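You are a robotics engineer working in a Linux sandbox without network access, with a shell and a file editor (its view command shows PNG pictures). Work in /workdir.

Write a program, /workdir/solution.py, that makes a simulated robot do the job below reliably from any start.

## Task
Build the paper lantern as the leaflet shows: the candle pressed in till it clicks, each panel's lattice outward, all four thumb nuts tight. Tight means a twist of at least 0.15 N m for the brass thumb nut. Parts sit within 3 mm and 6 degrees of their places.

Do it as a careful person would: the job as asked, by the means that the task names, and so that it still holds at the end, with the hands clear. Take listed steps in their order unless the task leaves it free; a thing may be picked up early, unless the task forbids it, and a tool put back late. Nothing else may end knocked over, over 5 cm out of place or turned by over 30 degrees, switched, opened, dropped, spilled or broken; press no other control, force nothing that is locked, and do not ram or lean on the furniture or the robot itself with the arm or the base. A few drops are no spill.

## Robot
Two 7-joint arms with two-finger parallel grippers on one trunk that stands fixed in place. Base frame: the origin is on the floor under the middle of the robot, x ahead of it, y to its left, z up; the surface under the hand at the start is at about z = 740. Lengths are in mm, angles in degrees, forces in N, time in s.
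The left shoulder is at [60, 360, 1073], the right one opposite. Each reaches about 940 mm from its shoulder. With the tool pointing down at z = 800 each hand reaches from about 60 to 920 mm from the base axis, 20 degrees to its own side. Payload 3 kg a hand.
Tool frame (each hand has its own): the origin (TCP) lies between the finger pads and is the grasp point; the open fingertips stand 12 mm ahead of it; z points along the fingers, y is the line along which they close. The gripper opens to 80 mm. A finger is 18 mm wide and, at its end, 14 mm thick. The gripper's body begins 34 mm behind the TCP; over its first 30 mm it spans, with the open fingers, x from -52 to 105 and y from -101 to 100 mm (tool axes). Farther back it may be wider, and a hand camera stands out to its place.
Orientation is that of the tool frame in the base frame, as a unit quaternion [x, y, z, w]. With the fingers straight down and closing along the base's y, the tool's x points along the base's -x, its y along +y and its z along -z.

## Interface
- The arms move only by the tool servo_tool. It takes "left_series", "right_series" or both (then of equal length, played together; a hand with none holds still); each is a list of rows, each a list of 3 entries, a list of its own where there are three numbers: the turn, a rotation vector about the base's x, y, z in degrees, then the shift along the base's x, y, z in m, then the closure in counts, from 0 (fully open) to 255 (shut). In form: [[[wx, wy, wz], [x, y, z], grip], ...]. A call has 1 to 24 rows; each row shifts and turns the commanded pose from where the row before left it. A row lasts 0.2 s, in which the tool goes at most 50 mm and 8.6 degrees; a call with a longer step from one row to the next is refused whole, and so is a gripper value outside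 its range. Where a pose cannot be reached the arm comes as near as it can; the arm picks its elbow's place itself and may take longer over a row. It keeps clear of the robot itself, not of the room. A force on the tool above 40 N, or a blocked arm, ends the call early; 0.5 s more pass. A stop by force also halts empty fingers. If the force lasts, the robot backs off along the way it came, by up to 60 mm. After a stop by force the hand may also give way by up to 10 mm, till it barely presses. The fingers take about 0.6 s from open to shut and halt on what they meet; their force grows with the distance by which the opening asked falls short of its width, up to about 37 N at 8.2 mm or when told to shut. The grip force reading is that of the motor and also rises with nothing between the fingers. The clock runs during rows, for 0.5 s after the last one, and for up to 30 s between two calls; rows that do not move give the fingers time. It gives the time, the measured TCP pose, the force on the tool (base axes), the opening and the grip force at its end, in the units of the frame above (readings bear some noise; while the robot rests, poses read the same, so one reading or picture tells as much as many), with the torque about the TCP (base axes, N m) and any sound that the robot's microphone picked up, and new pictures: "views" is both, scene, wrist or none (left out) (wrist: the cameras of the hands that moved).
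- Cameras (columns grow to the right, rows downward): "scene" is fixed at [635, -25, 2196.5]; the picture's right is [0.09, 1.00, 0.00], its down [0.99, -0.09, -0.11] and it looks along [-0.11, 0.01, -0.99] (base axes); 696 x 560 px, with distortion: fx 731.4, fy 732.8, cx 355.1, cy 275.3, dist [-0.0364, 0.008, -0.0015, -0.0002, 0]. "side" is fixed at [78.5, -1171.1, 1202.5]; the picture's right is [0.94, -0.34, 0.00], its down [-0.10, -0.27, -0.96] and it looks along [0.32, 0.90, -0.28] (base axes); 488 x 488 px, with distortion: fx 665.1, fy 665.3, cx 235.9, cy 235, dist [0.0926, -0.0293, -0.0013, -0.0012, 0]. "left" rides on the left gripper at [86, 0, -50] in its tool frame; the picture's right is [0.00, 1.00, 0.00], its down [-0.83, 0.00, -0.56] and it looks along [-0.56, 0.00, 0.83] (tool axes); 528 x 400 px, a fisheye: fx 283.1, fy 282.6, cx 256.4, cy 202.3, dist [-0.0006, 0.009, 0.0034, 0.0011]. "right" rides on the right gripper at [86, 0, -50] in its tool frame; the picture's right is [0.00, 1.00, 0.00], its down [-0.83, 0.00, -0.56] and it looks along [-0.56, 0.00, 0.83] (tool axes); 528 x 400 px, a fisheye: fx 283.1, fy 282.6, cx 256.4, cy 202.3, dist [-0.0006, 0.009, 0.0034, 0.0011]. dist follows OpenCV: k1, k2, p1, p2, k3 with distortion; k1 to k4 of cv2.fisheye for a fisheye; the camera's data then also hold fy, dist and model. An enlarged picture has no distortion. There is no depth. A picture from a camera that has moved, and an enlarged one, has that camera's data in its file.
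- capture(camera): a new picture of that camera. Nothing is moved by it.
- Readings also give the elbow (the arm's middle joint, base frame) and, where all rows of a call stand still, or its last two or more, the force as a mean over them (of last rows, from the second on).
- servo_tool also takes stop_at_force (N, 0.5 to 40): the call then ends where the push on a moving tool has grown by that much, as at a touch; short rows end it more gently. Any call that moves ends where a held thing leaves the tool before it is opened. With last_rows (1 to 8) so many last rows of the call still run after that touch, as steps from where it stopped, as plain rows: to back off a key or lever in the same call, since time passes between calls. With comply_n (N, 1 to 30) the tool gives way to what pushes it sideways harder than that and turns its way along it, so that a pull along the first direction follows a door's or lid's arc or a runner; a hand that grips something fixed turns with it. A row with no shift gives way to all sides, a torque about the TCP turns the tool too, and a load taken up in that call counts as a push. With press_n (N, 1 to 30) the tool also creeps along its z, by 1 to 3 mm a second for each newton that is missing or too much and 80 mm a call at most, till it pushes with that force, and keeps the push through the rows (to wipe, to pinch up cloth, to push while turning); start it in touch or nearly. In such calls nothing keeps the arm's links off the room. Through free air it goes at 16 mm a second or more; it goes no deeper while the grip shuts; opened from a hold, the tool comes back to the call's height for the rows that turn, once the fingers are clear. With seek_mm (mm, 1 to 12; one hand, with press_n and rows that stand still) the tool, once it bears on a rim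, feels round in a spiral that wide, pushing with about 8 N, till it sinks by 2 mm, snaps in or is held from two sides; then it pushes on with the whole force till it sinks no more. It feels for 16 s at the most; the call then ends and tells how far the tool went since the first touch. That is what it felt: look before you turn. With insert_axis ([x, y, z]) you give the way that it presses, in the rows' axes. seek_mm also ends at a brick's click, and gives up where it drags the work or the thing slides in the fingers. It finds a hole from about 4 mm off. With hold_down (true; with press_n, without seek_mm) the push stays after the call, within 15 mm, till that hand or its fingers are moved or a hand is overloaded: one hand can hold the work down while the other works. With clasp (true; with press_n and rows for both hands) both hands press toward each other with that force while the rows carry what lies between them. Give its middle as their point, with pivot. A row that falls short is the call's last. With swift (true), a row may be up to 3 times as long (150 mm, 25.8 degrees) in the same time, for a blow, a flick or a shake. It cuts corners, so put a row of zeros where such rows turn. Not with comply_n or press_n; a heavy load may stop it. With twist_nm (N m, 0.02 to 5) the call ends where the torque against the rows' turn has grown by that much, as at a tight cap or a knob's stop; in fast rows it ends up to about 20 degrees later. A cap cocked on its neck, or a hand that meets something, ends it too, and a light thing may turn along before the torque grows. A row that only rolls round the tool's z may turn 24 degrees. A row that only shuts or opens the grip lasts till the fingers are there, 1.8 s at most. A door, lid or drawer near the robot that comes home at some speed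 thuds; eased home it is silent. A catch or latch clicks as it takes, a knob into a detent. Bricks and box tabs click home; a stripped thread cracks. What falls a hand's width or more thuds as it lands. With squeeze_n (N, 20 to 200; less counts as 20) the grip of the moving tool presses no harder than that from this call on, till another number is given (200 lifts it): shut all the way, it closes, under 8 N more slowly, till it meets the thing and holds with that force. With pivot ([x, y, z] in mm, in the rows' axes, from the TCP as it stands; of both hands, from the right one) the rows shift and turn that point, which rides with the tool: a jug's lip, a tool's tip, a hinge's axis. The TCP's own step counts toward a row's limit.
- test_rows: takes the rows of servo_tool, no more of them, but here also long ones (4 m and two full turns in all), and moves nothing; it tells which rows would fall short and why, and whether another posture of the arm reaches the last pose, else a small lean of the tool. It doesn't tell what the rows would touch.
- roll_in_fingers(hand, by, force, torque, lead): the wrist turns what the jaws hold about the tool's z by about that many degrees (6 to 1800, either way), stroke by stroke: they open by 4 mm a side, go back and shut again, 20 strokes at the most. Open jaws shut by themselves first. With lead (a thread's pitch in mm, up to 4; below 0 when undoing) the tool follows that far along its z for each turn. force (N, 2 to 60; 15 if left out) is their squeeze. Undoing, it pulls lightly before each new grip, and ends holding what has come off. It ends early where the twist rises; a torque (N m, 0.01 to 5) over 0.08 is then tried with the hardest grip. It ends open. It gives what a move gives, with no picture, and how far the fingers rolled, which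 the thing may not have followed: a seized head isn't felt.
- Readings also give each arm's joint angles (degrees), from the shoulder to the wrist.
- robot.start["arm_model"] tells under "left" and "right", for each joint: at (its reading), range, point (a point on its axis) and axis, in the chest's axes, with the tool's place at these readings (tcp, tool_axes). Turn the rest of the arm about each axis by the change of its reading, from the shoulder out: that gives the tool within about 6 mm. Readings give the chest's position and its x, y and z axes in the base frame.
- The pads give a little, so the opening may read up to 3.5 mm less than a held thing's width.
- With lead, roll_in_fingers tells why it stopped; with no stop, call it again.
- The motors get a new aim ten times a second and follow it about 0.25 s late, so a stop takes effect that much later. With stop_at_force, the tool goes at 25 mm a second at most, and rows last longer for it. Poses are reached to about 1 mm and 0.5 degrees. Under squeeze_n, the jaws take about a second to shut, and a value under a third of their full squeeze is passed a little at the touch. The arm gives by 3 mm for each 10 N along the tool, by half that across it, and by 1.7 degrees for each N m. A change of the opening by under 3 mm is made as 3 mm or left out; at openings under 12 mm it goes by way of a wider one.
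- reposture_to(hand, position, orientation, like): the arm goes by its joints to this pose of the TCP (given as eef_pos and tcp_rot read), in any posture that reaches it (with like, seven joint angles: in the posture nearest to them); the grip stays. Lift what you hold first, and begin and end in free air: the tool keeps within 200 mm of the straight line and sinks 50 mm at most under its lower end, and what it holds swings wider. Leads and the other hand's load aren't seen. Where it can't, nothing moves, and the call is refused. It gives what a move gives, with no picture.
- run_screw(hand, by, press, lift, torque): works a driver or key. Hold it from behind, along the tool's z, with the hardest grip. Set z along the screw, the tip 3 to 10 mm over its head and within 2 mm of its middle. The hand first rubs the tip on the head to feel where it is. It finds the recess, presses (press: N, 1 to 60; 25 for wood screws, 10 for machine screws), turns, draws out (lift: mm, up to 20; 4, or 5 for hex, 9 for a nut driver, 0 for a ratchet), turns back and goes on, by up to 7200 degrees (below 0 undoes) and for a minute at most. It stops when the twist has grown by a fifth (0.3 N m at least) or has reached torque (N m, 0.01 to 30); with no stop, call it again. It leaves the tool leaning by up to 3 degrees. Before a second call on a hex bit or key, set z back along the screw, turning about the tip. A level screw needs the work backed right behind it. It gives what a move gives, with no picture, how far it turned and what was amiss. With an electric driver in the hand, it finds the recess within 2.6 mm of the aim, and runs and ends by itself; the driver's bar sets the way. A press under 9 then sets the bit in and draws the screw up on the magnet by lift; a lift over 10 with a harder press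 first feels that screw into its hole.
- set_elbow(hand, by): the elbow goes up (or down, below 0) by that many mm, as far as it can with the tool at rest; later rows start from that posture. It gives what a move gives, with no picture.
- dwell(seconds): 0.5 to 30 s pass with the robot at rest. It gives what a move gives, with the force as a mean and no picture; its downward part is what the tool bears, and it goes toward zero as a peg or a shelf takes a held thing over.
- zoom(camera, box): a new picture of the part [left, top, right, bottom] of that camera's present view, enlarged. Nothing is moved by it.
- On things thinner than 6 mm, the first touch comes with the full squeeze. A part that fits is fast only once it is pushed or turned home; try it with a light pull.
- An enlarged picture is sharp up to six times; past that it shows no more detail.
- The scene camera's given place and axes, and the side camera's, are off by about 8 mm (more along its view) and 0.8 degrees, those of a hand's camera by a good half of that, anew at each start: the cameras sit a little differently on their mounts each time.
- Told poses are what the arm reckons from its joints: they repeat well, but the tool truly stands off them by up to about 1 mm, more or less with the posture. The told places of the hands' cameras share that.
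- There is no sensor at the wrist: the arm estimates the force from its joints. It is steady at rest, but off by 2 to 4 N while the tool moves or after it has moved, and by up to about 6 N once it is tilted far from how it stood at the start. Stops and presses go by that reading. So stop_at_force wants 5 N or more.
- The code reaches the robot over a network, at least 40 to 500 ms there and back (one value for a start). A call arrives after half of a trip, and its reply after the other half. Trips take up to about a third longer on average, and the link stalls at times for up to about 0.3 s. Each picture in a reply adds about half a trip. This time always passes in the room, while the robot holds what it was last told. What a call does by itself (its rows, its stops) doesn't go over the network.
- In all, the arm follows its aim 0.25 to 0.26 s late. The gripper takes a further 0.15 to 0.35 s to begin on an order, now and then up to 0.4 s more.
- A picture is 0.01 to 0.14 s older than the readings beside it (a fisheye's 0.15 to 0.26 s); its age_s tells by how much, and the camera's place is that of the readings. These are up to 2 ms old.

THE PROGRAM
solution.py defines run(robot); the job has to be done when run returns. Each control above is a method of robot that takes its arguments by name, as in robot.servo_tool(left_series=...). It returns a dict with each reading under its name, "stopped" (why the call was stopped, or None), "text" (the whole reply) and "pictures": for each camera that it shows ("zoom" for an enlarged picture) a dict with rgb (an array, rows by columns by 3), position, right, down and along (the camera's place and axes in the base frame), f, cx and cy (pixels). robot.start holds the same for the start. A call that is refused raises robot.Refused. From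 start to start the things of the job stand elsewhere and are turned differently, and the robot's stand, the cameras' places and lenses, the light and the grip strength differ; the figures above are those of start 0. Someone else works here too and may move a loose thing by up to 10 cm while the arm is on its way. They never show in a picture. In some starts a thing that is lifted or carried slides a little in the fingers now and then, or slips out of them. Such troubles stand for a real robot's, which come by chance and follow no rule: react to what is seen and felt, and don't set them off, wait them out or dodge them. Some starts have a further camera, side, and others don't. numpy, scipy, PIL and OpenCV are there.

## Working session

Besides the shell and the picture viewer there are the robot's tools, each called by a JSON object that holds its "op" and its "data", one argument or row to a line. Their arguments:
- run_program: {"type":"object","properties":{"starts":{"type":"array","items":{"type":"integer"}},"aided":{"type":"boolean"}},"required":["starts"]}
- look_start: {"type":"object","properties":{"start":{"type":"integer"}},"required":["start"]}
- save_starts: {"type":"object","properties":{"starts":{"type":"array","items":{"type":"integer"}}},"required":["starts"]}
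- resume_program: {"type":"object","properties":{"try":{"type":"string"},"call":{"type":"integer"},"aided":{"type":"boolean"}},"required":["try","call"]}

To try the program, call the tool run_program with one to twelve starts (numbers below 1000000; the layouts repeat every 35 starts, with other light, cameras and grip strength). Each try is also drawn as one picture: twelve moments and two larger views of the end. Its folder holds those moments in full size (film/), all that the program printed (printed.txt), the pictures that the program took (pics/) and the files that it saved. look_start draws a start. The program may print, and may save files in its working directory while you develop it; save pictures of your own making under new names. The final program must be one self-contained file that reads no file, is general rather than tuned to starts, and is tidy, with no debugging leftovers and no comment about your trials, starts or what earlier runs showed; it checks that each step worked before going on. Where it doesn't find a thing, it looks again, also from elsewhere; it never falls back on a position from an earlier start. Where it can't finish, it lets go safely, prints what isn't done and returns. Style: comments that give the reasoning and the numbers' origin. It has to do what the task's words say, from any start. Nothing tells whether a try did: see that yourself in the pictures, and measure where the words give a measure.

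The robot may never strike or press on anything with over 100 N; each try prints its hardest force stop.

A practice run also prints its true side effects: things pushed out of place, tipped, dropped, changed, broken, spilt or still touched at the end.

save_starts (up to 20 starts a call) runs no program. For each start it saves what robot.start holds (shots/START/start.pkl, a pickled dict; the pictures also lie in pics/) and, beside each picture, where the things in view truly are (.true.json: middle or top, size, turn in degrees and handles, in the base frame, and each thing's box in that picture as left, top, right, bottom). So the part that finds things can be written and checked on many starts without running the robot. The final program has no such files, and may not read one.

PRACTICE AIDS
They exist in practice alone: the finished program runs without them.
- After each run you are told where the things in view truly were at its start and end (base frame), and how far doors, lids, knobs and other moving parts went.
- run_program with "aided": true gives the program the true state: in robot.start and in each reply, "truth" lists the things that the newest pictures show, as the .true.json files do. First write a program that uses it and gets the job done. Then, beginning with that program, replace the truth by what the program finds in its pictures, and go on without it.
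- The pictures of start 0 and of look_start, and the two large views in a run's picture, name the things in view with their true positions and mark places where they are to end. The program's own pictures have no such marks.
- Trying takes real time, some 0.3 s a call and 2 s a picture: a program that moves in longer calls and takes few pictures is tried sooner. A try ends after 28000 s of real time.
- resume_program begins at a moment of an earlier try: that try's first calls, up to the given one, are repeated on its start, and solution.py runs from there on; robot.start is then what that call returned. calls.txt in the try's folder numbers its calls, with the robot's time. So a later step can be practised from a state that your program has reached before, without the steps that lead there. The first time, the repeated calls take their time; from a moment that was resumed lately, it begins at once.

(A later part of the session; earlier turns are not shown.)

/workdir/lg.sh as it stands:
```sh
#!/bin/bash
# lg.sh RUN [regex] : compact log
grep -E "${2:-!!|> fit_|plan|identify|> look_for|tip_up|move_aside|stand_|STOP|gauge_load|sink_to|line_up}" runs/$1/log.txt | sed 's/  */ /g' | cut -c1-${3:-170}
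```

View /workdir/runs/062_start117/film.png

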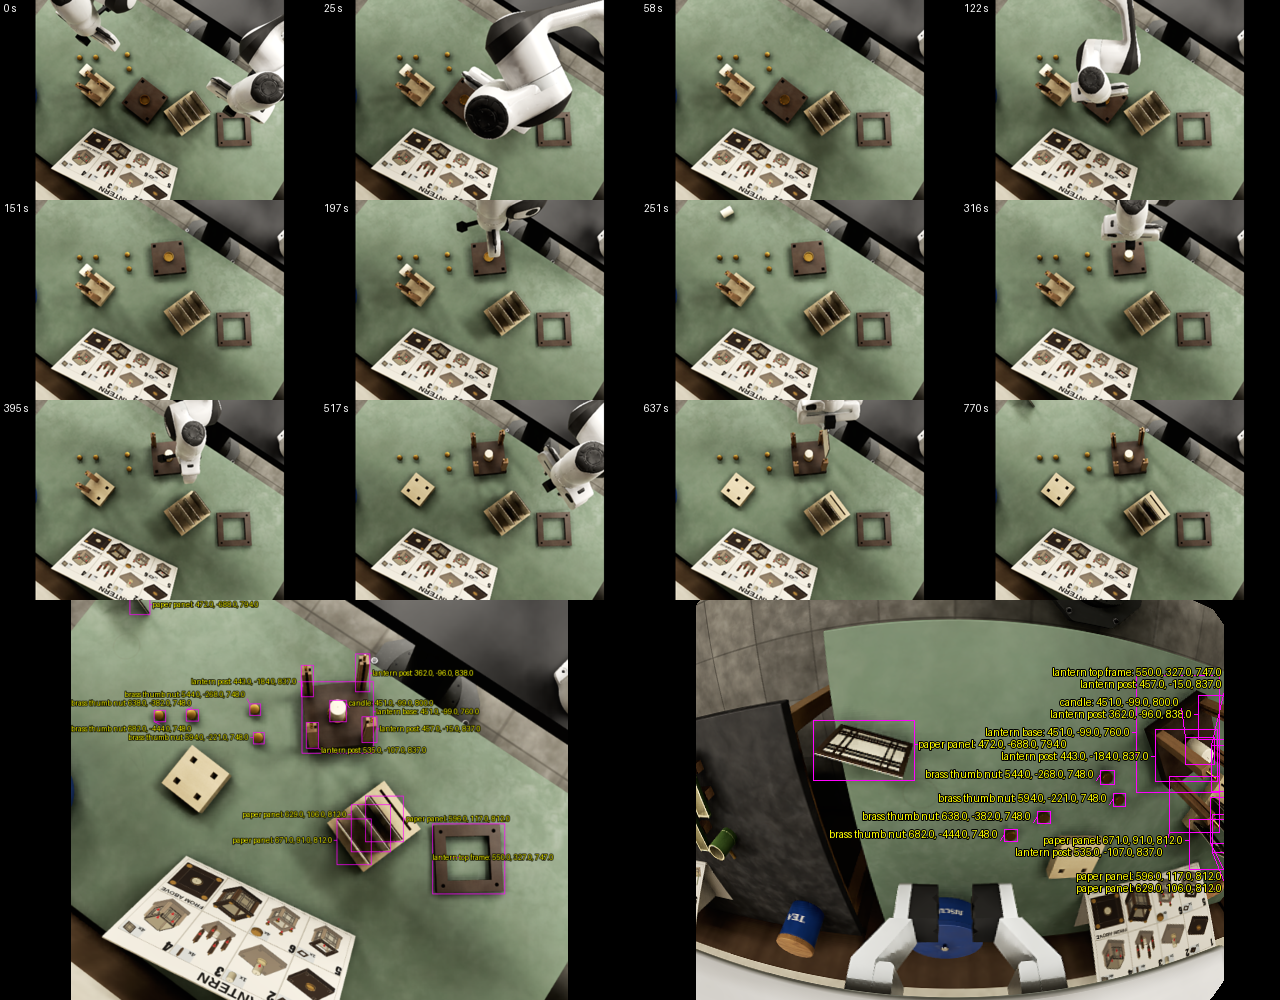

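```bash
cd /workdir && ./lg.sh 062_start117 . 200 | awk '$1>=140 && $1<=262' | grep -v "fit 2 panel" | head -130
```

```text
 141 329 shut 19.9 32.3
 141 329 grasp => [0. 0. 1.]
 143 331 fit 1 post:1.00 | post(0.2 -0.1 -0.5|-0.0 0.1 -0.0) 
 143 331 gauge_load right post(724.2 -249.6 792.0|-3.1 0.3 0.0) => 1.00
 143 331 > put right post(724.2 -249.6 792.0|-3.1 0.3 0.0) seat(442.6 -185.4 770.0|40.5 0.0 0.0)
 143 331 > lower right post(724.2 -249.6 792.0|-3.1 0.3 0.0) seat(442.6 -185.4 770.0|40.5 0.0 0.0) 0 0 False
 145 336 fit 1 post:0.99 | post(-0.0 0.1 -0.2|-0.0 -0.3 0.1) 
 145 336 fit 1 post:0.99 base:0.94 | base(1.6 -0.2 -1.1|-0.2 0.0 0.0) post(-0.0 0.0 0.0|-0.0 -0.0 0.0) 
 145 336 line_up right post(440.0 -186.2 813.9|40.2 -0.2 0.2) seat(443.7 -184.4 770.0|40.3 0.0 0.0) => True True
 147 339 steer 2 miss [-0.58 -0.53 0.06] lag [1.52 0.16 0.04] q7 -22.4 -16 stretch 344
 148 342 sink_to right (443.7 -184.4 916.6|-139.7 -0.2 -180.0) 6 => -0.46
 149 342 fit 1 post:1.00 | post(-0.1 -0.0 -0.0|0.0 0.0 -0.0) 
 149 342 fit 1 post:1.00 base:0.96 | base(-0.0 0.2 -0.8|0.0 0.0 0.0) post(-0.0 0.0 -0.0|0.0 0.0 -0.0) 
 149 342 line_up right post(444.0 -184.7 793.3|40.2 -0.2 0.2) seat(443.5 -184.3 770.0|40.3 0.0 0.0) => True True
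 155 350 steer 6 miss [ 0.09 0.78 -0.13] lag [ 1.8 1. -0.19] q7 -20.9 -16 stretch 340
 156 354 touch stopped in row 11 F [0.7, -2.1, 0.1] T [-0.01, 0.12, 0.01] o 19.9
 156 354 sink_to right (443.6 -184.2 887.6|-139.7 -0.2 180.0) 6 => 4.43
 156 354 lower => True
 156 354 > finish right post(443.2 -184.5 769.4|40.1 -0.2 0.2) seat(443.5 -184.3 770.0|40.3 0.0 0.0)
 156 354 > release right post(443.2 -184.5 769.4|40.1 -0.2 0.2) seat(443.5 -184.3 770.0|40.3 0.0 0.0)
 159 357 fit 1 post:1.00 base:0.96 candle:0.98 | base(-0.1 0.0 -1.0|0.1 0.0 0.0) post(-0.4 -0.3 -1.0|-0.3 0.0 -0.1) 
 159 357 groove_turn post(443.4 -184.8 770.0|40.0 0.0 -0.1) => 0.00
 160 359 joints [ -5 -17 30 149 12 47 -24] [ 2 -33 -28 140 -16 71 -16]
 160 359 > fit_post 
 161 359 plan => right post(784.3 -251.9 768.0|-2.8 -0.0 0.0) grip(0.0 0.0 122.0|-90.0 0.0 180.0)c0.0 seat(365.8 -92.9 770.0|-49.6 0.0 0.0)
 164 365 fit 1 post:0.99 post stand:1.00 post:0.97 | post stand(0.0 -0.4 -1.0|0.1 0.0 0.0) post(0.1 -0.4 -1.0|0.1 0.0 0.0) post(-0.1 -0.8 -1.0|0.4 -0.1 -0.1) post(-0.1 0.1 -1.0|0.6 -0.1 -0.1) 
 164 365 groove_turn post(784.2 -251.8 768.0|-2.1 -0.1 -0.1) => -180.00
 165 365 plan => right post(784.2 -251.8 768.0|177.9 0.1 0.1) grip(0.0 0.0 122.0|90.0 0.0 180.0)c0.0 seat(457.2 -15.2 770.0|-139.6 0.0 0.0)
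 166 368 > grasp right post(784.2 -251.8 768.0|177.9 0.1 0.1) grip(0.0 0.0 122.0|90.0 0.0 180.0)c0.0
 167 370 steer 1 miss [-0.11 -0.01 0.5 ] lag [-0.21 0.32 0.2 ] q7 -69.6 -79 stretch 645
 169 374 shut 19.9 32.4
 169 374 grasp => [-0. 0. 1.]
 171 376 fit 1 post:0.98 | post(0.4 -3.2 -0.7|0.1 -0.2 -1.1) 
 171 376 gauge_load right post(784.6 -249.8 791.0|177.8 0.3 -0.7) => 0.98
 171 376 > put right post(784.6 -249.8 791.0|177.8 0.3 -0.7) seat(457.2 -15.2 770.0|-139.6 0.0 0.0)
 171 376 > lower right post(784.6 -249.8 791.0|177.8 0.3 -0.7) seat(457.2 -15.2 770.0|-139.6 0.0 0.0) 0 0 False
 173 381 fit 1 post:0.94 | post(-0.1 1.8 -0.1|-0.0 0.1 1.3) 
 173 381 fit 1 post:0.94 | post(-0.1 1.8 -0.1|-0.0 0.1 1.3) 
 173 381 fit 1 post:0.84 | post(-0.1 -0.5 -0.1|-0.0 0.1 -0.4) 
 173 381 fit 1 post:0.86 | post(-0.1 -2.0 2.3|-0.0 0.0 -1.4) 
 173 381 fit 1 post:0.57 | post(-0.2 0.4 1.6|-0.0 0.1 0.1) f173_1
 173 381 fit 1 post:0.95 base:0.93 | base(0.2 -0.4 -0.5|0.0 0.0 0.0) post(-0.0 0.0 -0.1|-0.0 0.0 0.1) 
 173 381 line_up right post(458.5 -17.7 813.8|-139.5 0.2 1.6) seat(457.6 -15.4 770.0|-139.6 0.0 0.0) => True True
 174 383 steer 1 miss [-0.66 -0.54 0.26] lag [0.65 0.54 0.37] q7 -82.6 -90 stretch 445
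 175 386 sink_to right (458.8 -16.9 917.5|-49.6 0.3 -179.9) 6 => -0.35
 176 386 fit 1 post:0.95 | post(-0.0 0.0 0.0|0.0 0.0 -0.1) 
 176 386 fit 1 post:0.96 | post(-0.0 0.0 0.1|0.0 0.0 -0.1) 
 176 386 fit 1 post:0.86 | post(-0.1 -2.5 0.2|-0.0 0.0 -1.9) 
 176 386 fit 1 post:0.81 | post(-0.1 -2.2 2.3|0.0 0.0 -1.6) 
 176 386 fit 1 post:0.61 | post(-0.2 -1.7 2.4|0.0 0.0 -1.2) f176_2
 176 386 fit 1 post:0.96 base:0.95 | base(0.1 -0.1 -0.4|-0.1 0.0 0.0) post(0.0 0.0 0.0|0.0 -0.0 -0.0) 
 176 386 line_up right post(458.7 -15.3 793.6|-139.4 0.4 0.2) seat(457.9 -15.4 770.0|-139.7 0.0 0.0) => True True
 180 392 steer 4 miss [-0.1 0.31 0.6 ] lag [-0.17 0.8 1.28] q7 -80.4 -89 stretch 441
 181 395 touch stopped in row 10 F [-0.2, -1.2, 0.3] T [-0.02, -0.17, 0.06] o 19.9
 181 395 sink_to right (459.0 -16.8 888.4|-49.8 0.2 -179.9) 6 => 4.10
 181 395 lower => True
 181 395 > finish right post(457.8 -15.5 769.1|-139.4 0.3 0.1) seat(457.9 -15.4 770.0|-139.7 0.0 0.0)
 181 395 > release right post(457.8 -15.5 769.1|-139.4 0.3 0.1) seat(457.9 -15.4 770.0|-139.7 0.0 0.0)
 184 398 fit 1 post:0.97 base:1.00 | base(-0.3 0.3 -0.9|0.0 0.0 0.0) post(0.4 -0.7 -0.9|-0.2 0.1 0.1) 
 184 398 groove_turn post(457.1 -15.1 770.0|-139.8 0.1 0.1) => 0.00
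 185 401 joints [ -6 3 47 130 -3 48 -87] [ 2 -33 -28 140 -16 71 -16]
 185 401 > fit_post 
 186 401 plan => right post(781.4 -312.6 768.0|-2.3 -0.1 -0.1) grip(0.0 0.0 122.0|180.0 0.0 180.0)c0.0 seat(535.1 -106.8 770.0|130.4 0.0 0.0)
 189 407 fit 1 post:0.98 post stand:1.00 post:0.97 | post stand(-0.3 0.5 -0.5|-0.1 0.0 0.0) post(-0.7 0.5 -0.5|0.2 0.1 -0.1) post(-0.2 0.5 -0.5|-0.3 0.1 -0.0) 
 189 407 groove_turn post(781.3 -311.7 768.0|-2.9 0.1 -0.0) => 90.00
 190 407 plan => right post(781.3 -311.7 768.0|87.1 0.0 0.1) grip(0.0 0.0 122.0|90.0 0.0 180.0)c0.0 seat(535.1 -106.8 770.0|130.4 0.0 0.0)
 191 410 > grasp right post(781.3 -311.7 768.0|87.1 0.0 0.1) grip(0.0 0.0 122.0|90.0 0.0 180.0)c0.0
 192 412 steer 1 miss [ 0.07 0.05 -0.1 ] lag [0.1 0.94 0.2 ] q7 13.0 7 stretch 637
 194 415 shut 19.9 31.8
 194 415 grasp => [0. 0. 1.]
 196 417 fit 1 post:1.00 | post(-0.1 1.7 -1.0|-0.0 0.0 1.1) 
 196 417 gauge_load right post(779.8 -311.9 792.1|86.8 0.1 1.0) => 1.00
 196 417 > put right post(779.8 -311.9 792.1|86.8 0.1 1.0) seat(535.1 -106.8 770.0|130.4 0.0 0.0)
 196 417 > lower right post(779.8 -311.9 792.1|86.8 0.1 1.0) seat(535.1 -106.8 770.0|130.4 0.0 0.0) 0 0 False
 198 423 fit 1 post:0.96 | post(0.0 -1.1 0.5|0.0 -0.0 -0.8) 
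 198 423 fit 1 post:0.98 base:0.99 | base(-0.5 0.2 -0.3|0.1 0.0 0.0) post(0.0 0.0 0.1|0.0 -0.0 -0.0) 
 198 423 line_up right post(535.9 -107.1 814.7|130.0 0.0 -0.9) seat(534.5 -106.9 770.0|130.4 0.0 0.0) => True True
 199 425 steer 1 miss [1.07 0.17 0.34] lag [0.48 1.28 0.15] q7 -7.4 -12 stretch 455
 200 428 sink_to right (534.5 -106.9 916.8|-139.6 0.2 180.0) 6 => -0.34
 201 428 fit 1 post:1.00 | post(0.0 -0.1 -0.5|0.0 -0.0 0.0) 
 201 428 fit 1 post:1.00 base:0.98 | base(-0.2 -0.2 -0.0|0.1 0.0 0.0) post(0.0 -0.0 -0.0|0.0 -0.0 0.0) 
 201 428 line_up right post(534.0 -107.3 793.5|130.1 -0.1 0.2) seat(534.5 -107.0 770.0|130.5 0.0 0.0) => True True
 206 434 steer 5 miss [-0.31 -0.09 0.28] lag [-0.29 1.45 0.31] q7 -6.3 -12 stretch 453
 207 438 touch stopped in row 11 F [-0.1, -1.3, -0.3] T [0.1, -0.17, -0.05] o 19.9
 207 438 sink_to right (534.3 -107.2 888.4|-139.6 0.3 -180.0) 6 => 4.22
 207 438 lower => True
 207 438 > finish right post(535.0 -106.9 769.2|130.0 -0.1 0.2) seat(534.5 -107.0 770.0|130.5 0.0 0.0)
 207 438 > release right post(535.0 -106.9 769.2|130.0 -0.1 0.2) seat(534.5 -107.0 770.0|130.5 0.0 0.0)
 210 441 fit 1 post:0.99 base:1.00 | base(0.4 0.1 -0.4|-0.1 0.0 0.0) post(-0.3 -0.4 -0.4|-0.3 0.0 -0.0) 
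 210 441 groove_turn post(535.0 -107.0 770.0|130.2 0.0 -0.0) => 0.00
 211 443 joints [ -1 5 30 127 -3 49 -10] [ 2 -33 -28 140 -16 71 -16]
 211 443 > fit_post 
 212 443 plan => right post(720.9 -308.9 768.0|-2.4 0.1 -0.1) grip(0.0 0.0 122.0|-90.0 0.0 180.0)c0.0 seat(365.6 -93.2 770.0|-49.6 0.0 0.0)
 215 448 fit 1 post:0.98 post stand:0.98 | post stand(0.3 -0.3 -1.0|-0.0 0.0 0.0) post(0.4 -0.3 -1.0|-0.0 -0.1 -0.2) 
 215 448 groove_turn post(721.6 -309.2 768.0|-2.7 -0.1 -0.2) => -90.00
 216 448 plan => right post(721.6 -309.2 768.0|-92.7 -0.2 0.1) grip(0.0 0.0 122.0|-90.0 0.0 180.0)c0.0 seat(365.6 -93.2 770.0|-49.6 0.0 0.0)
 219 454 fit 1 post:0.99 post stand:0.98 | post stand(-0.2 0.1 -0.7|-0.0 0.0 0.0) post(-0.2 0.1 -0.7|0.0 -0.0 0.0) 
 219 454 groove_turn post(721.6 -309.1 768.0|-92.6 -0.0 0.0) => 0.00
 219 454 > grasp right post(721.6 -309.1 768.0|-92.6 -0.0 0.0) grip(0.0 0.0 122.0|-90.0 0.0 180.0)c0.0
 220 456 steer 1 miss [-0.1 -0.07 0.1 ] lag [0.63 0.3 0.28] q7 11.6 7 stretch 578
 222 460 shut 19.9 31.4
 222 460 grasp => [-0. 0. 1.]
 224 462 fit 1 post:0.66 | post(-0.2 -0.3 -0.1|-0.0 0.1 -0.5) f224_3
 224 462 fit 1 post:0.78 | post(-0.1 -3.4 -6.0|0.0 -0.0 -2.7) 
 224 462 fit 1 post:0.80 | post(-0.2 -0.5 -4.3|0.0 0.1 -0.7) 
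 224 462 fit 1 post:1.00 | post(-0.1 -0.9 -4.7|0.1 0.1 -0.9) 
 224 462 gauge_load right post(721.3 -309.7 773.8|-92.6 -0.2 -0.5) => 1.00
 225 465 touch stopped in row 4 ( F [-0.9, -1.0, 0.4] T [0.03, -0.13, 0.1] o 19.1
 225 465 > release right post(721.8 -309.2 767.2|-92.7 -0.3 -0.4) seat(721.3 -309.1 768.0|-92.7 0.0 0.0)
 227 468 !! fit_post the post did not lie in the fingers as it should
 228 470 joints [-4 25 10 98 -6 57 11] [ 2 -33 -28 140 -16 71 -16]
 228 470 > fit_post 
 229 470 plan => right post(721.3 -309.1 768.0|-92.7 0.0 0.0) grip(0.0 0.0 122.0|-0.0 0.0 180.0)c0.0 seat(365.6 -93.2 770.0|-49.6 0.0 0.0)
 232 475 fit 1 post:0.97 post stand:0.98 | post stand(0.2 -0.2 -0.9|0.0 0.0 0.0) post(1.0 0.6 -0.9|-0.1 -0.3 0.2) 
 232 475 groove_turn post(721.8 -310.2 768.0|-92.8 -0.3 0.2) => 0.00
 232 475 > grasp right post(721.8 -310.2 768.0|-92.8 -0.3 0.2) grip(0.0 0.0 122.0|-0.0 0.0 180.0)c0.0
 233 478 steer 1 miss [-0.21 -0.37 0.1 ] lag [ 0.18 -1.03 0.38] q7 -73.9 -83 stretch 577
 235 481 shut 19.9 32.2
 235 481 grasp => [-0. 0. 1.]
 237 483 fit 1 post:1.00 | post(-1.3 0.1 -0.9|0.0 0.1 0.0) 
 237 483 gauge_load right post(721.9 -309.7 791.6|-92.6 -0.2 0.0) => 1.00
 237 483 > put right post(721.9 -309.7 791.6|-92.6 -0.2 0.0) seat(365.6 -93.2 770.0|-49.6 0.0 0.0)
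 237 483 > lower right post(721.9 -309.7 791.6|-92.6 -0.2 0.0) seat(365.6 -93.2 770.0|-49.6 0.0 0.0) 0 0 False
 240 492 fit 1 post:0.98 | post(-0.1 0.0 -0.2|0.0 -0.5 0.0) 
 240 492 fit 1 post:0.97 base:0.93 | base(-0.2 -0.7 -0.5|-0.4 0.0 0.0) post(-0.0 -0.0 -0.1|-0.0 -0.0 -0.0) 
 240 492 line_up right post(365.7 -93.7 813.4|-49.3 -0.8 -0.1) seat(365.9 -93.3 770.0|-50.0 0.0 0.0) => True True
 241 494 steer 1 miss [-0.83 -0.62 -0.53] lag [-0.47 -1.13 -0.24] q7 -101.0 -89 stretch 326
 242 496 sink_to right (367.2 -94.9 917.8|-50.0 0.4 180.0) 6 => -0.66
 243 496 fit 1 post:0.98 | post(0.1 0.1 0.0|0.1 -0.0 0.1) 
 243 496 fit 1 post:0.98 base:0.96 | base(0.4 -0.0 -0.1|0.2 0.0 0.0) post(-0.0 -0.0 -0.0|0.1 0.0 -0.0) 
```

```bash
cd /workdir && cat src/g_job.py | sed -n 1,330p
```

```text
# ---------------------------------------------------------------------------------------------
# Taking a part and setting it down
# ---------------------------------------------------------------------------------------------

# Over its grip, where the hand stops to measure a part. A large one is checked again from close by.
HOVER = {"base": 150, "candle": 70, "post": 60, "panel": 60, "frame": 120, "nut": 70}
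# How a part may lie in the fingers other than planned, along and about the tool's axes.
IN_HAND = {"base": (1.5, 0.5, 1, 1, 1, 3), "candle": (2, 0.4, 2, 0.5, 3, 0.5), "post": (2, 0.4, 1.5, 0.3, 2, 0.3),
           "panel": (0.7, 0.7, 0.3, 0.4, 0.5, 0.1), "frame": (1, 1, 1, 1, 1, 1), "nut": (1.5, 0.5, 1.5, 0, 0, 0)}
# With no more than this left to go, a part is in and may be let go.
# A nut that has caught its thread has some 5 mm to go, one on the stud's tip 7.
NEARLY_HOME = {"candle": 3, "post": 7, "panel": 20, "frame": 5, "nut": 6}
# Between these, a part may be standing on the rim of its hole, or a nut on the stud's tip.
ON_THE_RIM = {"candle": (3, 11), "post": (14, 20), "nut": (6, 10)}
# Where a part is tried when it doesn't go in at the measured place.
NUDGES = [(0, 0), (0, 0), (1, 0), (-1, 0), (0, 1), (0, -1)]


class NoWay(Setback):
    """No grip takes a part from where it is to where it belongs."""


class Lost(Setback):
    """A part has left the fingers."""


class Regrip(Setback):
    """A part lies in the fingers so that it had better be put back and taken anew."""


class GiveUp(Exception):
    """The job cannot be finished."""


class Fitter(Bench):
    def __init__(self, robot):
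        super().__init__(robot)
        self.work_spot, self.way_made = None, False
        self.grip = self.origin = None   # of the part that was taken last
        self.tried = []

    def vacant(self, kind, places, holder):
        """Seats at those of these places in the holder that no other such part takes up."""
        seats = [Seat(place, holder) for place in places]
        return lambda arm, thing: [seat for seat in seats if all(
            distance(seat.pose, other.pose) > 30 for other in self.of_kind(kind) if other.holder is holder and other is not thing)]

    def plan(self, things, choices, seats):
        """The best arm, thing, grip and seat. seats: gives the seats for an arm and a thing."""
        plans = []
        for thing in things:
            obstacles = self.obstacles(thing)
            for arm in self.arms:
                if np.linalg.norm(thing.pose[:2, 3] - arm.shoulder[:2]) < 950:
                    plans += [(*plan, arm, thing)
                              for plan in plans_for(arm, thing, choices, seats(arm, thing), obstacles, self.tried)]
        for _, grip, seat, arm, thing in sorted(plans, key=lambda plan: plan[0])[:12]:
            start, end, kind = thing.pose @ grip.start, seat.pose @ grip.place, thing.kind
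            lifted, lined_up = raised(start, self.lift(thing)), raised(end, seat.heights(kind)[0])
            coming = route(arm, arm.aim, arm.pulled_in(raised(start, HOVER[kind])), grip.opening, self.obstacles())
            going = route(arm, lifted, lined_up, grip.width, self.obstacles(thing), thing, grip.place)
            if coming and going and self.use(arm).would_follow(coming, [start], going, [raised(end, -4)]):
                return arm, thing, grip, seat
        raise NoWay(f"no grip takes the {things[0].kind} to its place")

    def lift(self, thing):
        """How far a part has to rise to be free of what it stands in."""
        return LINE_UP[thing.kind][0] if thing.sits_in(self.base) else 25

    def inspect(self, arm, thing):
        """Measures a part from where the hand is; tells whether it is there."""
        view = arm.zoom(thing.corners(), 14)
        if not self.measure([view], thing):
            return False
        if thing.kind == "post" and thing.holder:
            turn = groove_turn([view], thing, self.things)
            if turn is None:
                turn = self.look_over(arm, thing, groove_turn, [(turn, 1000, 86) for turn in (0, -90, 80)])
            thing.turn_round(turn)
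        return True

    def look_over(self, arm, thing, judge, lookouts):
        """Looks at a part from one place after another till the views tell which way round it is."""
        views = []
        for lookout in lookouts:
            self.go(arm, arm.lookout(thing.middle(), *lookout))
            views = views * (thing.kind == "post") + [arm.zoom(thing.corners(), 14)]   # a post shows two faces at a time
            if not self.measure(views[-1:], thing):
                self.find_again(arm, thing)
                views = []
            turn = judge(views, thing, self.things)
            if turn is not None:
                return turn
        raise Setback(f"the views don't tell which way round the {thing.kind} is")

    def approach(self, things, choices, seats):
        """Brings a hand over one of the things, till the picture from there agrees with the plan."""
        measured, unseen = None, []
        for _ in range(6):
            arm, thing, grip, seat = self.plan(things, choices, seats)
            kind, planned = thing.kind, thing.pose
            arm.open_to(grip.opening)
            hover = arm.pulled_in(raised(planned @ grip.start, HOVER[kind]))
            if np.linalg.norm(hover[:3, 3] - arm.aim[:3, 3]) > 10 or np.abs(turn_between(hover, arm.aim)).max() > 8:
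                self.go(arm, hover)
            elif measured is thing:
                return arm, thing, grip, seat
            if not self.inspect(arm, thing):
                unseen.append(thing)
                if unseen.count(thing) == 3 and kind != "base":
                    self.miss(thing)
                    break
                self.find_again(arm, thing)
                if kind == "candle":   # its wick has to be looked for anew
                    raise Setback("the candle has been moved")
                continue
            measured = thing
            if distance(planned, thing.pose) < 2 and np.abs(turn_between(planned, thing.pose)).max() < 5:
                return arm, thing, grip, seat
        raise Setback(f"the {kind} doesn't stay where it is seen")

    def grasp(self, arm, thing, grip):
        """Shuts the fingers on a part; gives the way out. One that leans is approached and drawn
        along its own lean, or it would drag its stand."""
        kind, target = thing.kind, thing.pose @ grip.start
        axis = thing.pose[:3, 2] if thing.holder else unit((0, 0, 1) - target[2, 1] * target[:3, 1])
        arm.steer_to(pose(*22 * axis) @ target, tolerance=0.7)
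        if HOVER[kind] > 100 and not self.measure([arm.zoom(thing.corners())], thing, 3, 0.3):
            raise Setback(f"the {kind} is no longer where it was measured")
        if arm.feel_along(target[:3, 3] - arm.hand.pose[:3, 3], 8, 8):
            raise Setback(f"the fingers met something on their way to the {kind}")
        arm.open_to(0, squeeze_n=25 if kind == "candle" else 200)   # wax is spared the full grip
        if abs(arm.opening - grip.width) > 3.5:
            arm.open_to(grip.opening)
            raise Setback(f"the fingers closed to {arm.opening} mm, not on the {kind}")
        return axis

    def take(self, things, choices, seats):
        """Picks one of the things up; gives the arm, the thing and its seat."""
        arm, thing, grip, seat = self.approach(things, choices, seats)
        target, height = thing.pose @ grip.start, self.lift(thing)
        self.tried.append((arm, thing, grip))
        axis = self.grasp(arm, thing, grip)
        self.grip, self.origin = grip, Seat(thing.home if thing.holder else thing.place, thing.holder)
        thing.aloft, thing.seats = False, [near for near in (seat, self.origin) if near.holder]
        # The pads centre the part between them and square it; along them it stays as it stood.
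        offset = apply(inverse(target), arm.hand.pose[:3, 3]) * [1, 0, 1]
        thing.holder, thing.place = arm.hand, pose(*-offset) @ inverse(grip.place)
        gripped_at = arm.aim
        arm.travel(line(gripped_at, pose(*height * axis) @ gripped_at, 8))
        middle = thing.middle()
        if thing.kind != "panel" and not (self.gauge_load(arm, thing) and middle[2] - thing.middle()[2] < 5):
            self.check_hold(arm)
            arm.feel_along(gripped_at[:3, 3] - arm.aim[:3, 3], 6)
            self.release(arm, thing, self.origin)
            raise Setback(f"the {thing.kind} did not lie in the fingers as it should")
        return arm, thing, seat

    def aimed(self, seat):
        """The seat, shifted and turned with the posts around it, which have play in their sockets."""
        tops = np.array([apply(post.place, (0, 0, POST_LENGTH))[:2] for post in self.posts_at(seat)])
        if not len(tops):
            return seat.pose
        places = PITCH * np.sign(tops)
        a, b = places - places.mean(0), tops - tops.mean(0)
        turn = np.degrees(np.arctan2((a[:, 0] * b[:, 1] - a[:, 1] * b[:, 0]).sum(), (a * b).sum()))
        return self.base.pose @ pose(*(tops - places).mean(0)) @ turned(seat.place, turn)

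    def posts_at(self, seat):
        return [post for post in self.of_kind("post")
                if post.holder is seat.holder is self.base and distance(post.pose, seat.pose) < 95]

    def look_across(self, arm, nut, sight):
        """One view hardly tells how far off a stud is, and the nut has to meet it within 1.5 mm.
        This is a second, from a quarter turn round; the nut has moved since, so it is masked."""
        start = arm.aim
        aside = min((turned(start, turn) for turn in (90, -90)), key=lambda T: abs(arm.wrist_turn(T) + 45))
        arm.travel(line(start, aside))
        view = arm.zoom(sight)
        view.screens.append(Thing("hand", nut.pose, solids=[drum(HAND, 18, (-1, 4)), drum(HAND, 27, (3, 18.5))]))
        arm.travel(line(aside, start))
        return view

    def find_stud(self, views, post, frame):
        """A stud has 1.5 mm of play in the frame's hole, and bright streaks that pass for edges,
        so it is tried all round. Puts the post's model right under it."""
        hole = min((frame.pose @ pose(PITCH * i, PITCH * j) for i, j in CORNERS), key=lambda T: distance(T, post.pose))
        best = (0.0, post.pose)
        for offset in [(0, 0), *1.2 * np.array(CORNERS)]:
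            stud = Thing("stud", pose(*hole[:2, 3] + offset, post.pose[2, 3], yaw_of(post.pose)))
            share = fit(views, [(stud, (0.7, 0.7, 0, 0, 0, 0))], self.others(post), 2)[0]
            best = max(best, (share, stud.pose), key=lambda entry: entry[0])
        post.pose = best[1]
        return best[0] > SEEN

    def line_up(self, arm, thing, seat):
        """Measures the held part and its seat in the same picture, so that the camera's errors
        cancel; tells for each of the two whether it is seen."""
        kind, holder, posts = thing.kind, seat.holder, self.posts_at(seat)
        # A panel shows badly here, and so does what the camera sees level, in shade against the
        # room: these have been gauged before.
        gauged = kind == "panel" or (arm.aim @ MOUNT)[2, 2] > -0.35
        if kind == "panel" and posts:
            sight = np.concatenate([apply(post.pose, [(14 * i, 14 * j, z) for i, j in CORNERS for z in (100, STUD_TOP)])
                                    for post in posts])
        else:
            sight = np.r_[thing.corners(), apply(seat.pose, [(28 * i, 28 * j, 0) for i, j in CORNERS])]
        views = [self.look_across(arm, thing, sight)] if kind == "nut" else []
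        views.append(arm.zoom(sight))
        if kind == "post" and not gauged:
            self.gauge(views, arm, thing)
        loose = posts + [frame for frame in self.of_kind("frame") if frame.holder is holder and frame is not thing]
        before = [(part, part.place) for part in (thing, holder, *loose)]
        for part in (holder, *loose):
            part.settle()
        unknowns = [(holder, (2, 2, 2 if len(views) > 1 else 0.4, 0, 0, 1))] + [(part, PLAY[part.kind]) for part in loose]
        if not gauged:
            unknowns.append((thing, IN_HAND[kind], arm.hand.pose))
        # What has play of its own would mislead, where the holder's edges show well enough.
        parts = [thing, holder] + [part for part in self.group(holder)[1:] if "candle" != part.kind and kind != "post"]
        shares = dict(zip(parts, fit(views, unknowns, self.things, 4, parts)))
        held = shares[thing] > SEEN or (gauged and kind != "panel")
        there = max(shares[part] for part in posts or [holder]) > SEEN
        if kind == "nut":
            there = shares[loose[-1]] > 0.45 and self.find_stud(views, *loose)
        holder.settle()
        for part, place in before:
            if not (held if part is thing else there):
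                part.place = place
        return held, there

    def gauge(self, views, arm, thing):
        """Fits a part to how it lies in the fingers, where it may have turned or slid down; gives
        the share of its edges that the views show, or 0 if that is too little."""
        start, best = thing.pose, (0.0, thing.pose)
        wide = np.maximum(IN_HAND[thing.kind], (4, 0, 4, 0, 4 * (thing.kind != "nut"), 0))
        tries = [(0, IN_HAND[thing.kind], 3), (0, wide, 12)]
        for slide, freedom, span in tries + [(slide, wide, 5) for slide in (7, 14, 21) if thing.kind in SLIDERS]:
            thing.pose = raised(start, -slide)
            share = fit(views, [(thing, freedom, arm.hand.pose)], self.things, span)[0]
            if share > max(SEEN, best[0] + 0.04):
                best = share, thing.pose
            if best[0] > (0.96 if thing.kind in SLIDERS else 0.85):
                break
        thing.pose = best[1]
        return best[0]

    def gauge_load(self, arm, thing):
        """Takes the pictures for that. A panel is tried both ways round as well."""
        views = [arm.zoom(np.r_[thing.corners(), thing.corners() - (0, 0, 18 * (thing.kind in SLIDERS))])]
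        if thing.kind != "panel":
            return self.gauge(views, arm, thing)
        end = 54 * np.sign(apply(inverse(thing.pose), views[0].camera[:3, 3])[0])   # its lower edge is seen end on
        views.append(arm.zoom(apply(thing.pose, [(end, -6, -18), (end, 6, -18), (end, 0, 60), (1.1 * end, 0, 0)])))
        share, place = self.gauge(views, arm, thing), thing.place
        if share < 0.92:
            thing.place = place @ pose(yaw=180)
            if self.gauge(views, arm, thing) > share + 0.12:
                self.origin.turn_round(180)
                raise Regrip("the panel's lattice is on its other face")
            thing.place = place
        return share

    def show_to_camera(self, arm, thing, seat):
        """Gauges a part against the bare table, where it shows well."""
        over, obstacles = raised(seat.pose @ inverse(thing.place), 190), self.obstacles(thing)
        if thing.kind == "panel":
            seen = apply(thing.place, [(x, y, z) for x in (-60, 60) for y in (-12, 12) for z in (0, 40, 80)])
            seen = seen[seen[:, 0] > seen[:, 0].mean()]   # the camera's end of it
        else:
            over = tool(*over[:2, 3], CLEAR_HEIGHT + 60, tool_yaw(over), -20)
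            seen = apply(inverse(arm.hand.pose), thing.corners())

        def merit(T):
            clear = arm.reaches(T) and min(room(arm, T, arm.opening, obstacles),
                                           load_room(thing, T @ thing.place, obstacles)) > 15
            return self.backdrop(T, seen, self.table, self.others(thing)) + 2 * clear - (distance(T, over) + distance(T, arm.aim)) / 4000

        self.go(arm, max((pose(x, y) @ over for x in range(-180, 181, 60) for y in range(-180, 181, 60)), key=merit))
        if not self.gauge_load(arm, thing):
            raise Setback(f"the {thing.kind} is not seen in the fingers")

    def lower(self, arm, thing, seat, nudge, again):
        """One go at setting the held part into its seat; tells whether it is in."""
        kind, heights = thing.kind, seat.heights(thing.kind)
        if kind == "panel" or (again and (seat.pose @ inverse(thing.place) @ MOUNT)[2, 2] > -0.35):
            self.show_to_camera(arm, thing, seat)
        target = seat.pose @ inverse(thing.place)
        self.go(arm, raised(target, heights[0]))
        for height in heights:
            if height != heights[0] and arm.sink_to(raised(target, height), 6) > 3:
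                break
            if seat.holder is not None:
                held, there = self.line_up(arm, thing, seat)
                if not (held and there):
                    arm.travel(line(arm.aim, raised(arm.aim, heights[0] - height), 8))
                    if not there:
                        self.find_again(arm, seat.holder)
                    elif kind != "panel" and not self.gauge_load(arm, thing):
                        raise Setback(f"the {kind} is not seen in the fingers")
                    return False
            target = self.aimed(seat) @ pose(*nudge) @ inverse(thing.place)
            arm.steer_to(raised(target, height), thing.place[:3, 3], 0.35 if seat.holder and height == heights[-1] else 1.2)
        else:
            if self.push_home(arm, thing, seat, target) and arm.reply["stopped"] and self.holds(arm):
                return True
        self.check_hold(arm)
        blocked = "forearm" in (arm.reply["stopped"] or "")
        arm.travel(line(arm.aim, raised(arm.aim, target[2, 3] + heights[0] - arm.hand.pose[2, 3]), 8))
        if blocked:
            raise Regrip(f"the {arm.name} forearm has no room at the {kind}'s place")
        return False

    def push_home(self, arm, thing, seat, target):
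        """Lowers a part that has been lined up till it bears; tells whether it is in its seat then."""
        kind = thing.kind

        def left(force=6):
            return arm.sink_to(raised(target, -5), force) - 5

        gap = left()
        if not seat.in_lantern:
            return gap < 6
        if kind == "candle" and gap > NEARLY_HOME[kind] and not arm.clicked:
            gap = left(16)   # its chamfer guides it in; if it has only slid in the fingers, this may click it in
        elif kind != "nut" and 4 < gap < LINE_UP[kind][-1] - 9:   # it has entered, but rubs
            gap = left(10)
        if kind == "candle" and arm.clicked:
            return True
        if kind in ON_THE_RIM and ON_THE_RIM[kind][0] < gap < ON_THE_RIM[kind][1] and self.holds(arm):
```

```bash
cd /workdir && ./lg.sh 062_start117 . 200 | awk '$1>=243 && $1<=336' | grep -v "fit 2 panel" | grep -v "steer\|sink_to\|gauge_load" | head -70
```

```text
 243 496 fit 1 post:0.98 | post(0.1 0.1 0.0|0.1 -0.0 0.1) 
 243 496 fit 1 post:0.98 base:0.96 | base(0.4 -0.0 -0.1|0.2 0.0 0.0) post(-0.0 -0.0 -0.0|0.1 0.0 -0.0) 
 243 496 line_up right post(366.8 -93.6 793.1|-49.6 -0.3 0.1) seat(366.2 -93.3 770.0|-49.8 0.0 0.0) => True True
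 246 503 touch stopped in row 12 F [-1.1, -1.3, 0.8] T [0.01, -0.13, -0.04] o 19.9
 246 503 lower => True
 246 503 > finish right post(366.1 -92.6 768.8|-49.7 -0.2 0.0) seat(366.2 -93.3 770.0|-49.8 0.0 0.0)
 246 503 > release right post(366.1 -92.6 768.8|-49.7 -0.2 0.0) seat(366.2 -93.3 770.0|-49.8 0.0 0.0)
 249 506 fit 1 post:0.94 base:1.00 | base(-0.1 0.0 -0.8|0.1 0.0 0.0) post(-0.2 -0.1 -0.8|-0.5 0.0 0.2) 
 249 506 groove_turn post(366.0 -93.2 770.0|-50.3 0.0 0.2) => 0.00
 250 509 joints [ 4 -21 38 151 18 48 -102] [ 2 -33 -28 140 -16 71 -16]
 250 509 > fit_panel 
 253 517 fit 1 panel stand:0.94 panel:0.98 panel:0.94 panel:0.96 panel:0.90 | panel stand(-2.2 0.6 0.0|0.2 0.0 0.0) panel(-2.1 0.9 0.0|0.2 0.0 2.2) panel(-2.2 0.7 0.0|0.2 0.0 -1.8) panel(-2.3 0.6 0.0|
 253 517 lattice_turn panel(556.3 130.2 748.0|-109.1 0.0 2.2) => 0
 253 517 lattice_turn panel(594.0 117.1 748.0|-109.1 0.0 -1.8) => 0
 253 517 lattice_turn panel(631.6 104.0 748.0|-109.1 0.0 1.9) => 0
 253 517 lattice_turn panel(669.5 90.8 748.0|-109.1 0.0 -2.0) => 0
 255 525 plan => right panel(556.3 130.2 748.0|-109.1 0.0 2.2) grip(15.0 0.0 114.0|-0.0 0.0 180.0)c0.6 seat(411.9 -54.7 770.0|-139.7 0.0 0.0)
 258 532 fit 1 panel:1.00 panel stand:1.00 panel:1.00 panel:0.91 | panel stand(0.0 -0.5 -0.5|0.1 0.0 0.0) panel(-0.4 -0.5 -0.5|0.1 0.0 2.0) panel(0.1 -0.3 -0.5|-0.0 0.0 -1.8) panel(0.0 -0.2 -0.5|-0.1 
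 258 532 > grasp right panel(555.7 130.7 748.0|-109.0 0.0 2.0) grip(15.0 0.0 114.0|-0.0 0.0 180.0)c0.6
 261 539 shut 4.4 31.7
 261 539 grasp => [-0.03 0.01 1. ]
 262 541 > put right panel(554.0 131.5 773.4|-109.0 -0.0 1.8) seat(411.9 -54.7 770.0|-139.7 0.0 0.0)
 262 541 > lower right panel(554.0 131.5 773.4|-109.0 -0.0 1.8) seat(411.9 -54.7 770.0|-139.7 0.0 0.0) 0 0 False
 267 548 fit 1 panel:0.96 base:0.96 post:0.98 post:0.94 post:0.99 post:0.50 | base(0.1 0.4 -0.7|-0.1 0.0 0.0) post(-0.4 -0.3 -0.7|-0.1 -0.1 0.1) post(-0.1 -0.4 -0.7|-0.1 0.2 0.1) 
 267 548 line_up right panel(410.0 -54.8 929.1|-139.9 -0.2 -0.2) seat(411.8 -54.3 770.0|-139.8 0.0 0.0) => True True
 269 552 touch stopped in row 8 ( F [-1.3, -1.3, 1.0] T [-0.13, -0.25, -0.04] o 3.6
 270 553 lower => False
 270 553 > lower right panel(411.1 -53.4 928.0|-139.9 -0.2 -0.2) seat(411.8 -54.3 770.0|-139.8 0.0 0.0) 0 0 True
 275 559 fit 1 panel:0.99 base:0.93 post:0.96 post:0.89 post:0.98 | base(-0.0 0.1 -0.5|0.1 0.0 0.0) post(-0.0 -0.3 -0.5|0.0 -0.1 0.2) post(0.2 -0.2 -0.5|-0.2 0.2 0.1) 
 275 559 line_up right panel(411.0 -53.8 928.1|-139.3 0.3 0.0) seat(411.6 -54.3 770.0|-139.7 0.0 0.0) => True True
 278 564 fit 1 panel:0.99 base:0.90 post:0.98 post:0.86 post:0.99 | base(0.0 0.0 -0.7|-0.1 0.0 0.0) post(-0.1 -0.0 -0.7|-0.0 -0.1 0.2) post(-0.1 -0.0 -0.7|-0.1 0.1 0.0) 
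 278 564 line_up right panel(411.7 -53.7 903.8|-139.4 0.3 -0.0) seat(411.7 -54.3 770.0|-139.7 0.0 0.0) => True True
 285 574 touch stopped in row 4 ( F [-1.5, -0.5, 0.1] T [-0.11, -0.27, -0.11] o 3.6
 286 576 lower => False
 286 576 > lower right panel(411.0 -54.7 928.6|-139.3 0.3 0.0) seat(411.7 -54.3 770.0|-139.7 0.0 0.0) 1 0 True
 291 581 fit 1 panel:1.00 base:0.92 post:0.97 post:0.92 post:0.96 | base(-0.0 -0.0 -0.6|-0.0 0.0 0.0) post(0.1 -0.3 -0.6|-0.1 -0.1 0.2) post(0.0 0.1 -0.6|-0.1 0.2 0.1) 
 291 581 line_up right panel(411.6 -55.3 928.1|-139.8 0.2 0.1) seat(411.7 -54.3 770.0|-139.8 0.0 0.0) => True True
 295 588 fit 1 panel:1.00 base:0.92 post:0.97 post:0.92 post:0.98 | base(-0.0 -0.0 -0.7|0.0 0.0 0.0) post(0.1 -0.2 -0.7|0.1 -0.1 0.2) post(0.1 -0.0 -0.7|-0.2 0.2 0.0) 
 295 588 line_up right panel(410.9 -55.6 904.1|-139.8 0.2 0.1) seat(411.7 -54.3 770.0|-139.8 0.0 0.0) => True True
 298 592 touch stopped in row 3 ( F [-0.3, -0.4, -0.2] T [-0.1, -0.04, 0.04] o 3.6
 299 594 lower => False
 299 594 > lower right panel(410.4 -54.8 928.2|-139.9 0.2 0.1) seat(411.7 -54.3 770.0|-139.8 0.0 0.0) -1 0 True
 304 600 fit 1 panel:1.00 base:0.95 post:0.92 post:0.94 post:1.00 | base(0.0 -0.0 -0.6|0.0 0.0 0.0) post(0.1 -0.3 -0.6|0.1 -0.1 0.2) post(0.1 0.0 -0.6|-0.1 0.3 0.1) 
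 304 600 line_up right panel(410.6 -55.4 927.6|-139.8 -0.0 0.0) seat(411.7 -54.3 770.0|-139.7 0.0 0.0) => True True
 307 605 fit 1 panel:0.99 base:0.93 post:0.96 post:0.92 post:1.00 | base(-0.2 -0.2 -0.7|0.0 0.0 0.0) post(0.2 -0.4 -0.7|0.0 -0.1 0.2) post(0.2 0.1 -0.7|0.2 0.2 0.0) 
 307 605 line_up right panel(412.4 -54.2 904.2|-139.8 -0.0 0.0) seat(411.7 -54.6 770.0|-139.7 0.0 0.0) => True True
 310 610 touch stopped in row 4 ( F [-0.8, -1.5, -0.6] T [-0.03, -0.08, -0.06] o 3.6
 311 611 touch stopped in row 3 ( F [1.7, -0.7, -1.1] T [0.25, -0.09, -0.09] o 3.6
 312 613 lower => False
 312 613 > lower right panel(411.2 -54.1 928.3|-139.8 -0.3 -0.0) seat(411.7 -54.6 770.0|-139.7 0.0 0.0) 0 1 True
 317 619 fit 1 panel:0.96 base:0.95 post:0.98 post:0.91 post:0.96 | base(0.5 0.5 -0.8|-0.0 0.0 0.0) post(-0.5 0.3 -0.8|0.2 -0.1 0.0) post(-0.5 -0.6 -0.8|0.1 0.1 0.0) 
 317 619 line_up right panel(410.0 -56.8 928.2|-139.5 -0.4 0.1) seat(411.8 -53.9 770.0|-139.7 0.0 0.0) => True True
 319 624 touch stopped in row 7 ( F [-1.0, -1.9, 0.0] T [0.17, -0.17, 0.11] o 3.6
 320 625 lower => False
 320 625 > lower right panel(412.3 -54.4 927.6|-139.6 -0.4 -0.0) seat(411.8 -53.9 770.0|-139.7 0.0 0.0) 0 -1 True
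 325 630 fit 1 panel:1.00 base:0.96 post:0.98 post:0.93 post:1.00 | base(-0.4 -0.2 -0.8|-0.0 0.0 0.0) post(0.2 -0.6 -0.8|0.3 -0.1 0.1) post(0.4 0.1 -0.8|0.1 0.1 0.1) 
 325 630 line_up right panel(411.3 -54.2 927.9|-139.9 0.3 0.1) seat(411.6 -54.3 770.0|-139.7 0.0 0.0) => True True
 328 635 fit 1 panel:0.98 base:0.96 post:0.96 post:0.92 post:0.99 | base(0.3 0.0 -0.7|0.0 0.0 0.0) post(-0.1 0.1 -0.7|0.1 -0.1 0.1) post(-0.4 -0.1 -0.7|0.1 0.2 0.1) 
 328 635 line_up right panel(411.3 -53.2 904.0|-139.9 0.3 0.1) seat(411.9 -54.1 770.0|-139.7 0.0 0.0) => True True
 332 641 touch stopped in row 4 ( F [0.7, -2.4, -1.9] T [0.26, -0.05, 0.04] o 3.6
 333 642 touch stopped in row 3 ( F [-0.2, -0.7, -2.1] T [0.09, -0.31, -0.13] o 3.6
 334 645 lower => False
 334 645 > lower right panel(409.9 -53.6 928.6|-139.9 -0.0 -0.1) seat(555.5 130.2 748.0|-109.0 0.0 0.0) 0 0 False
```

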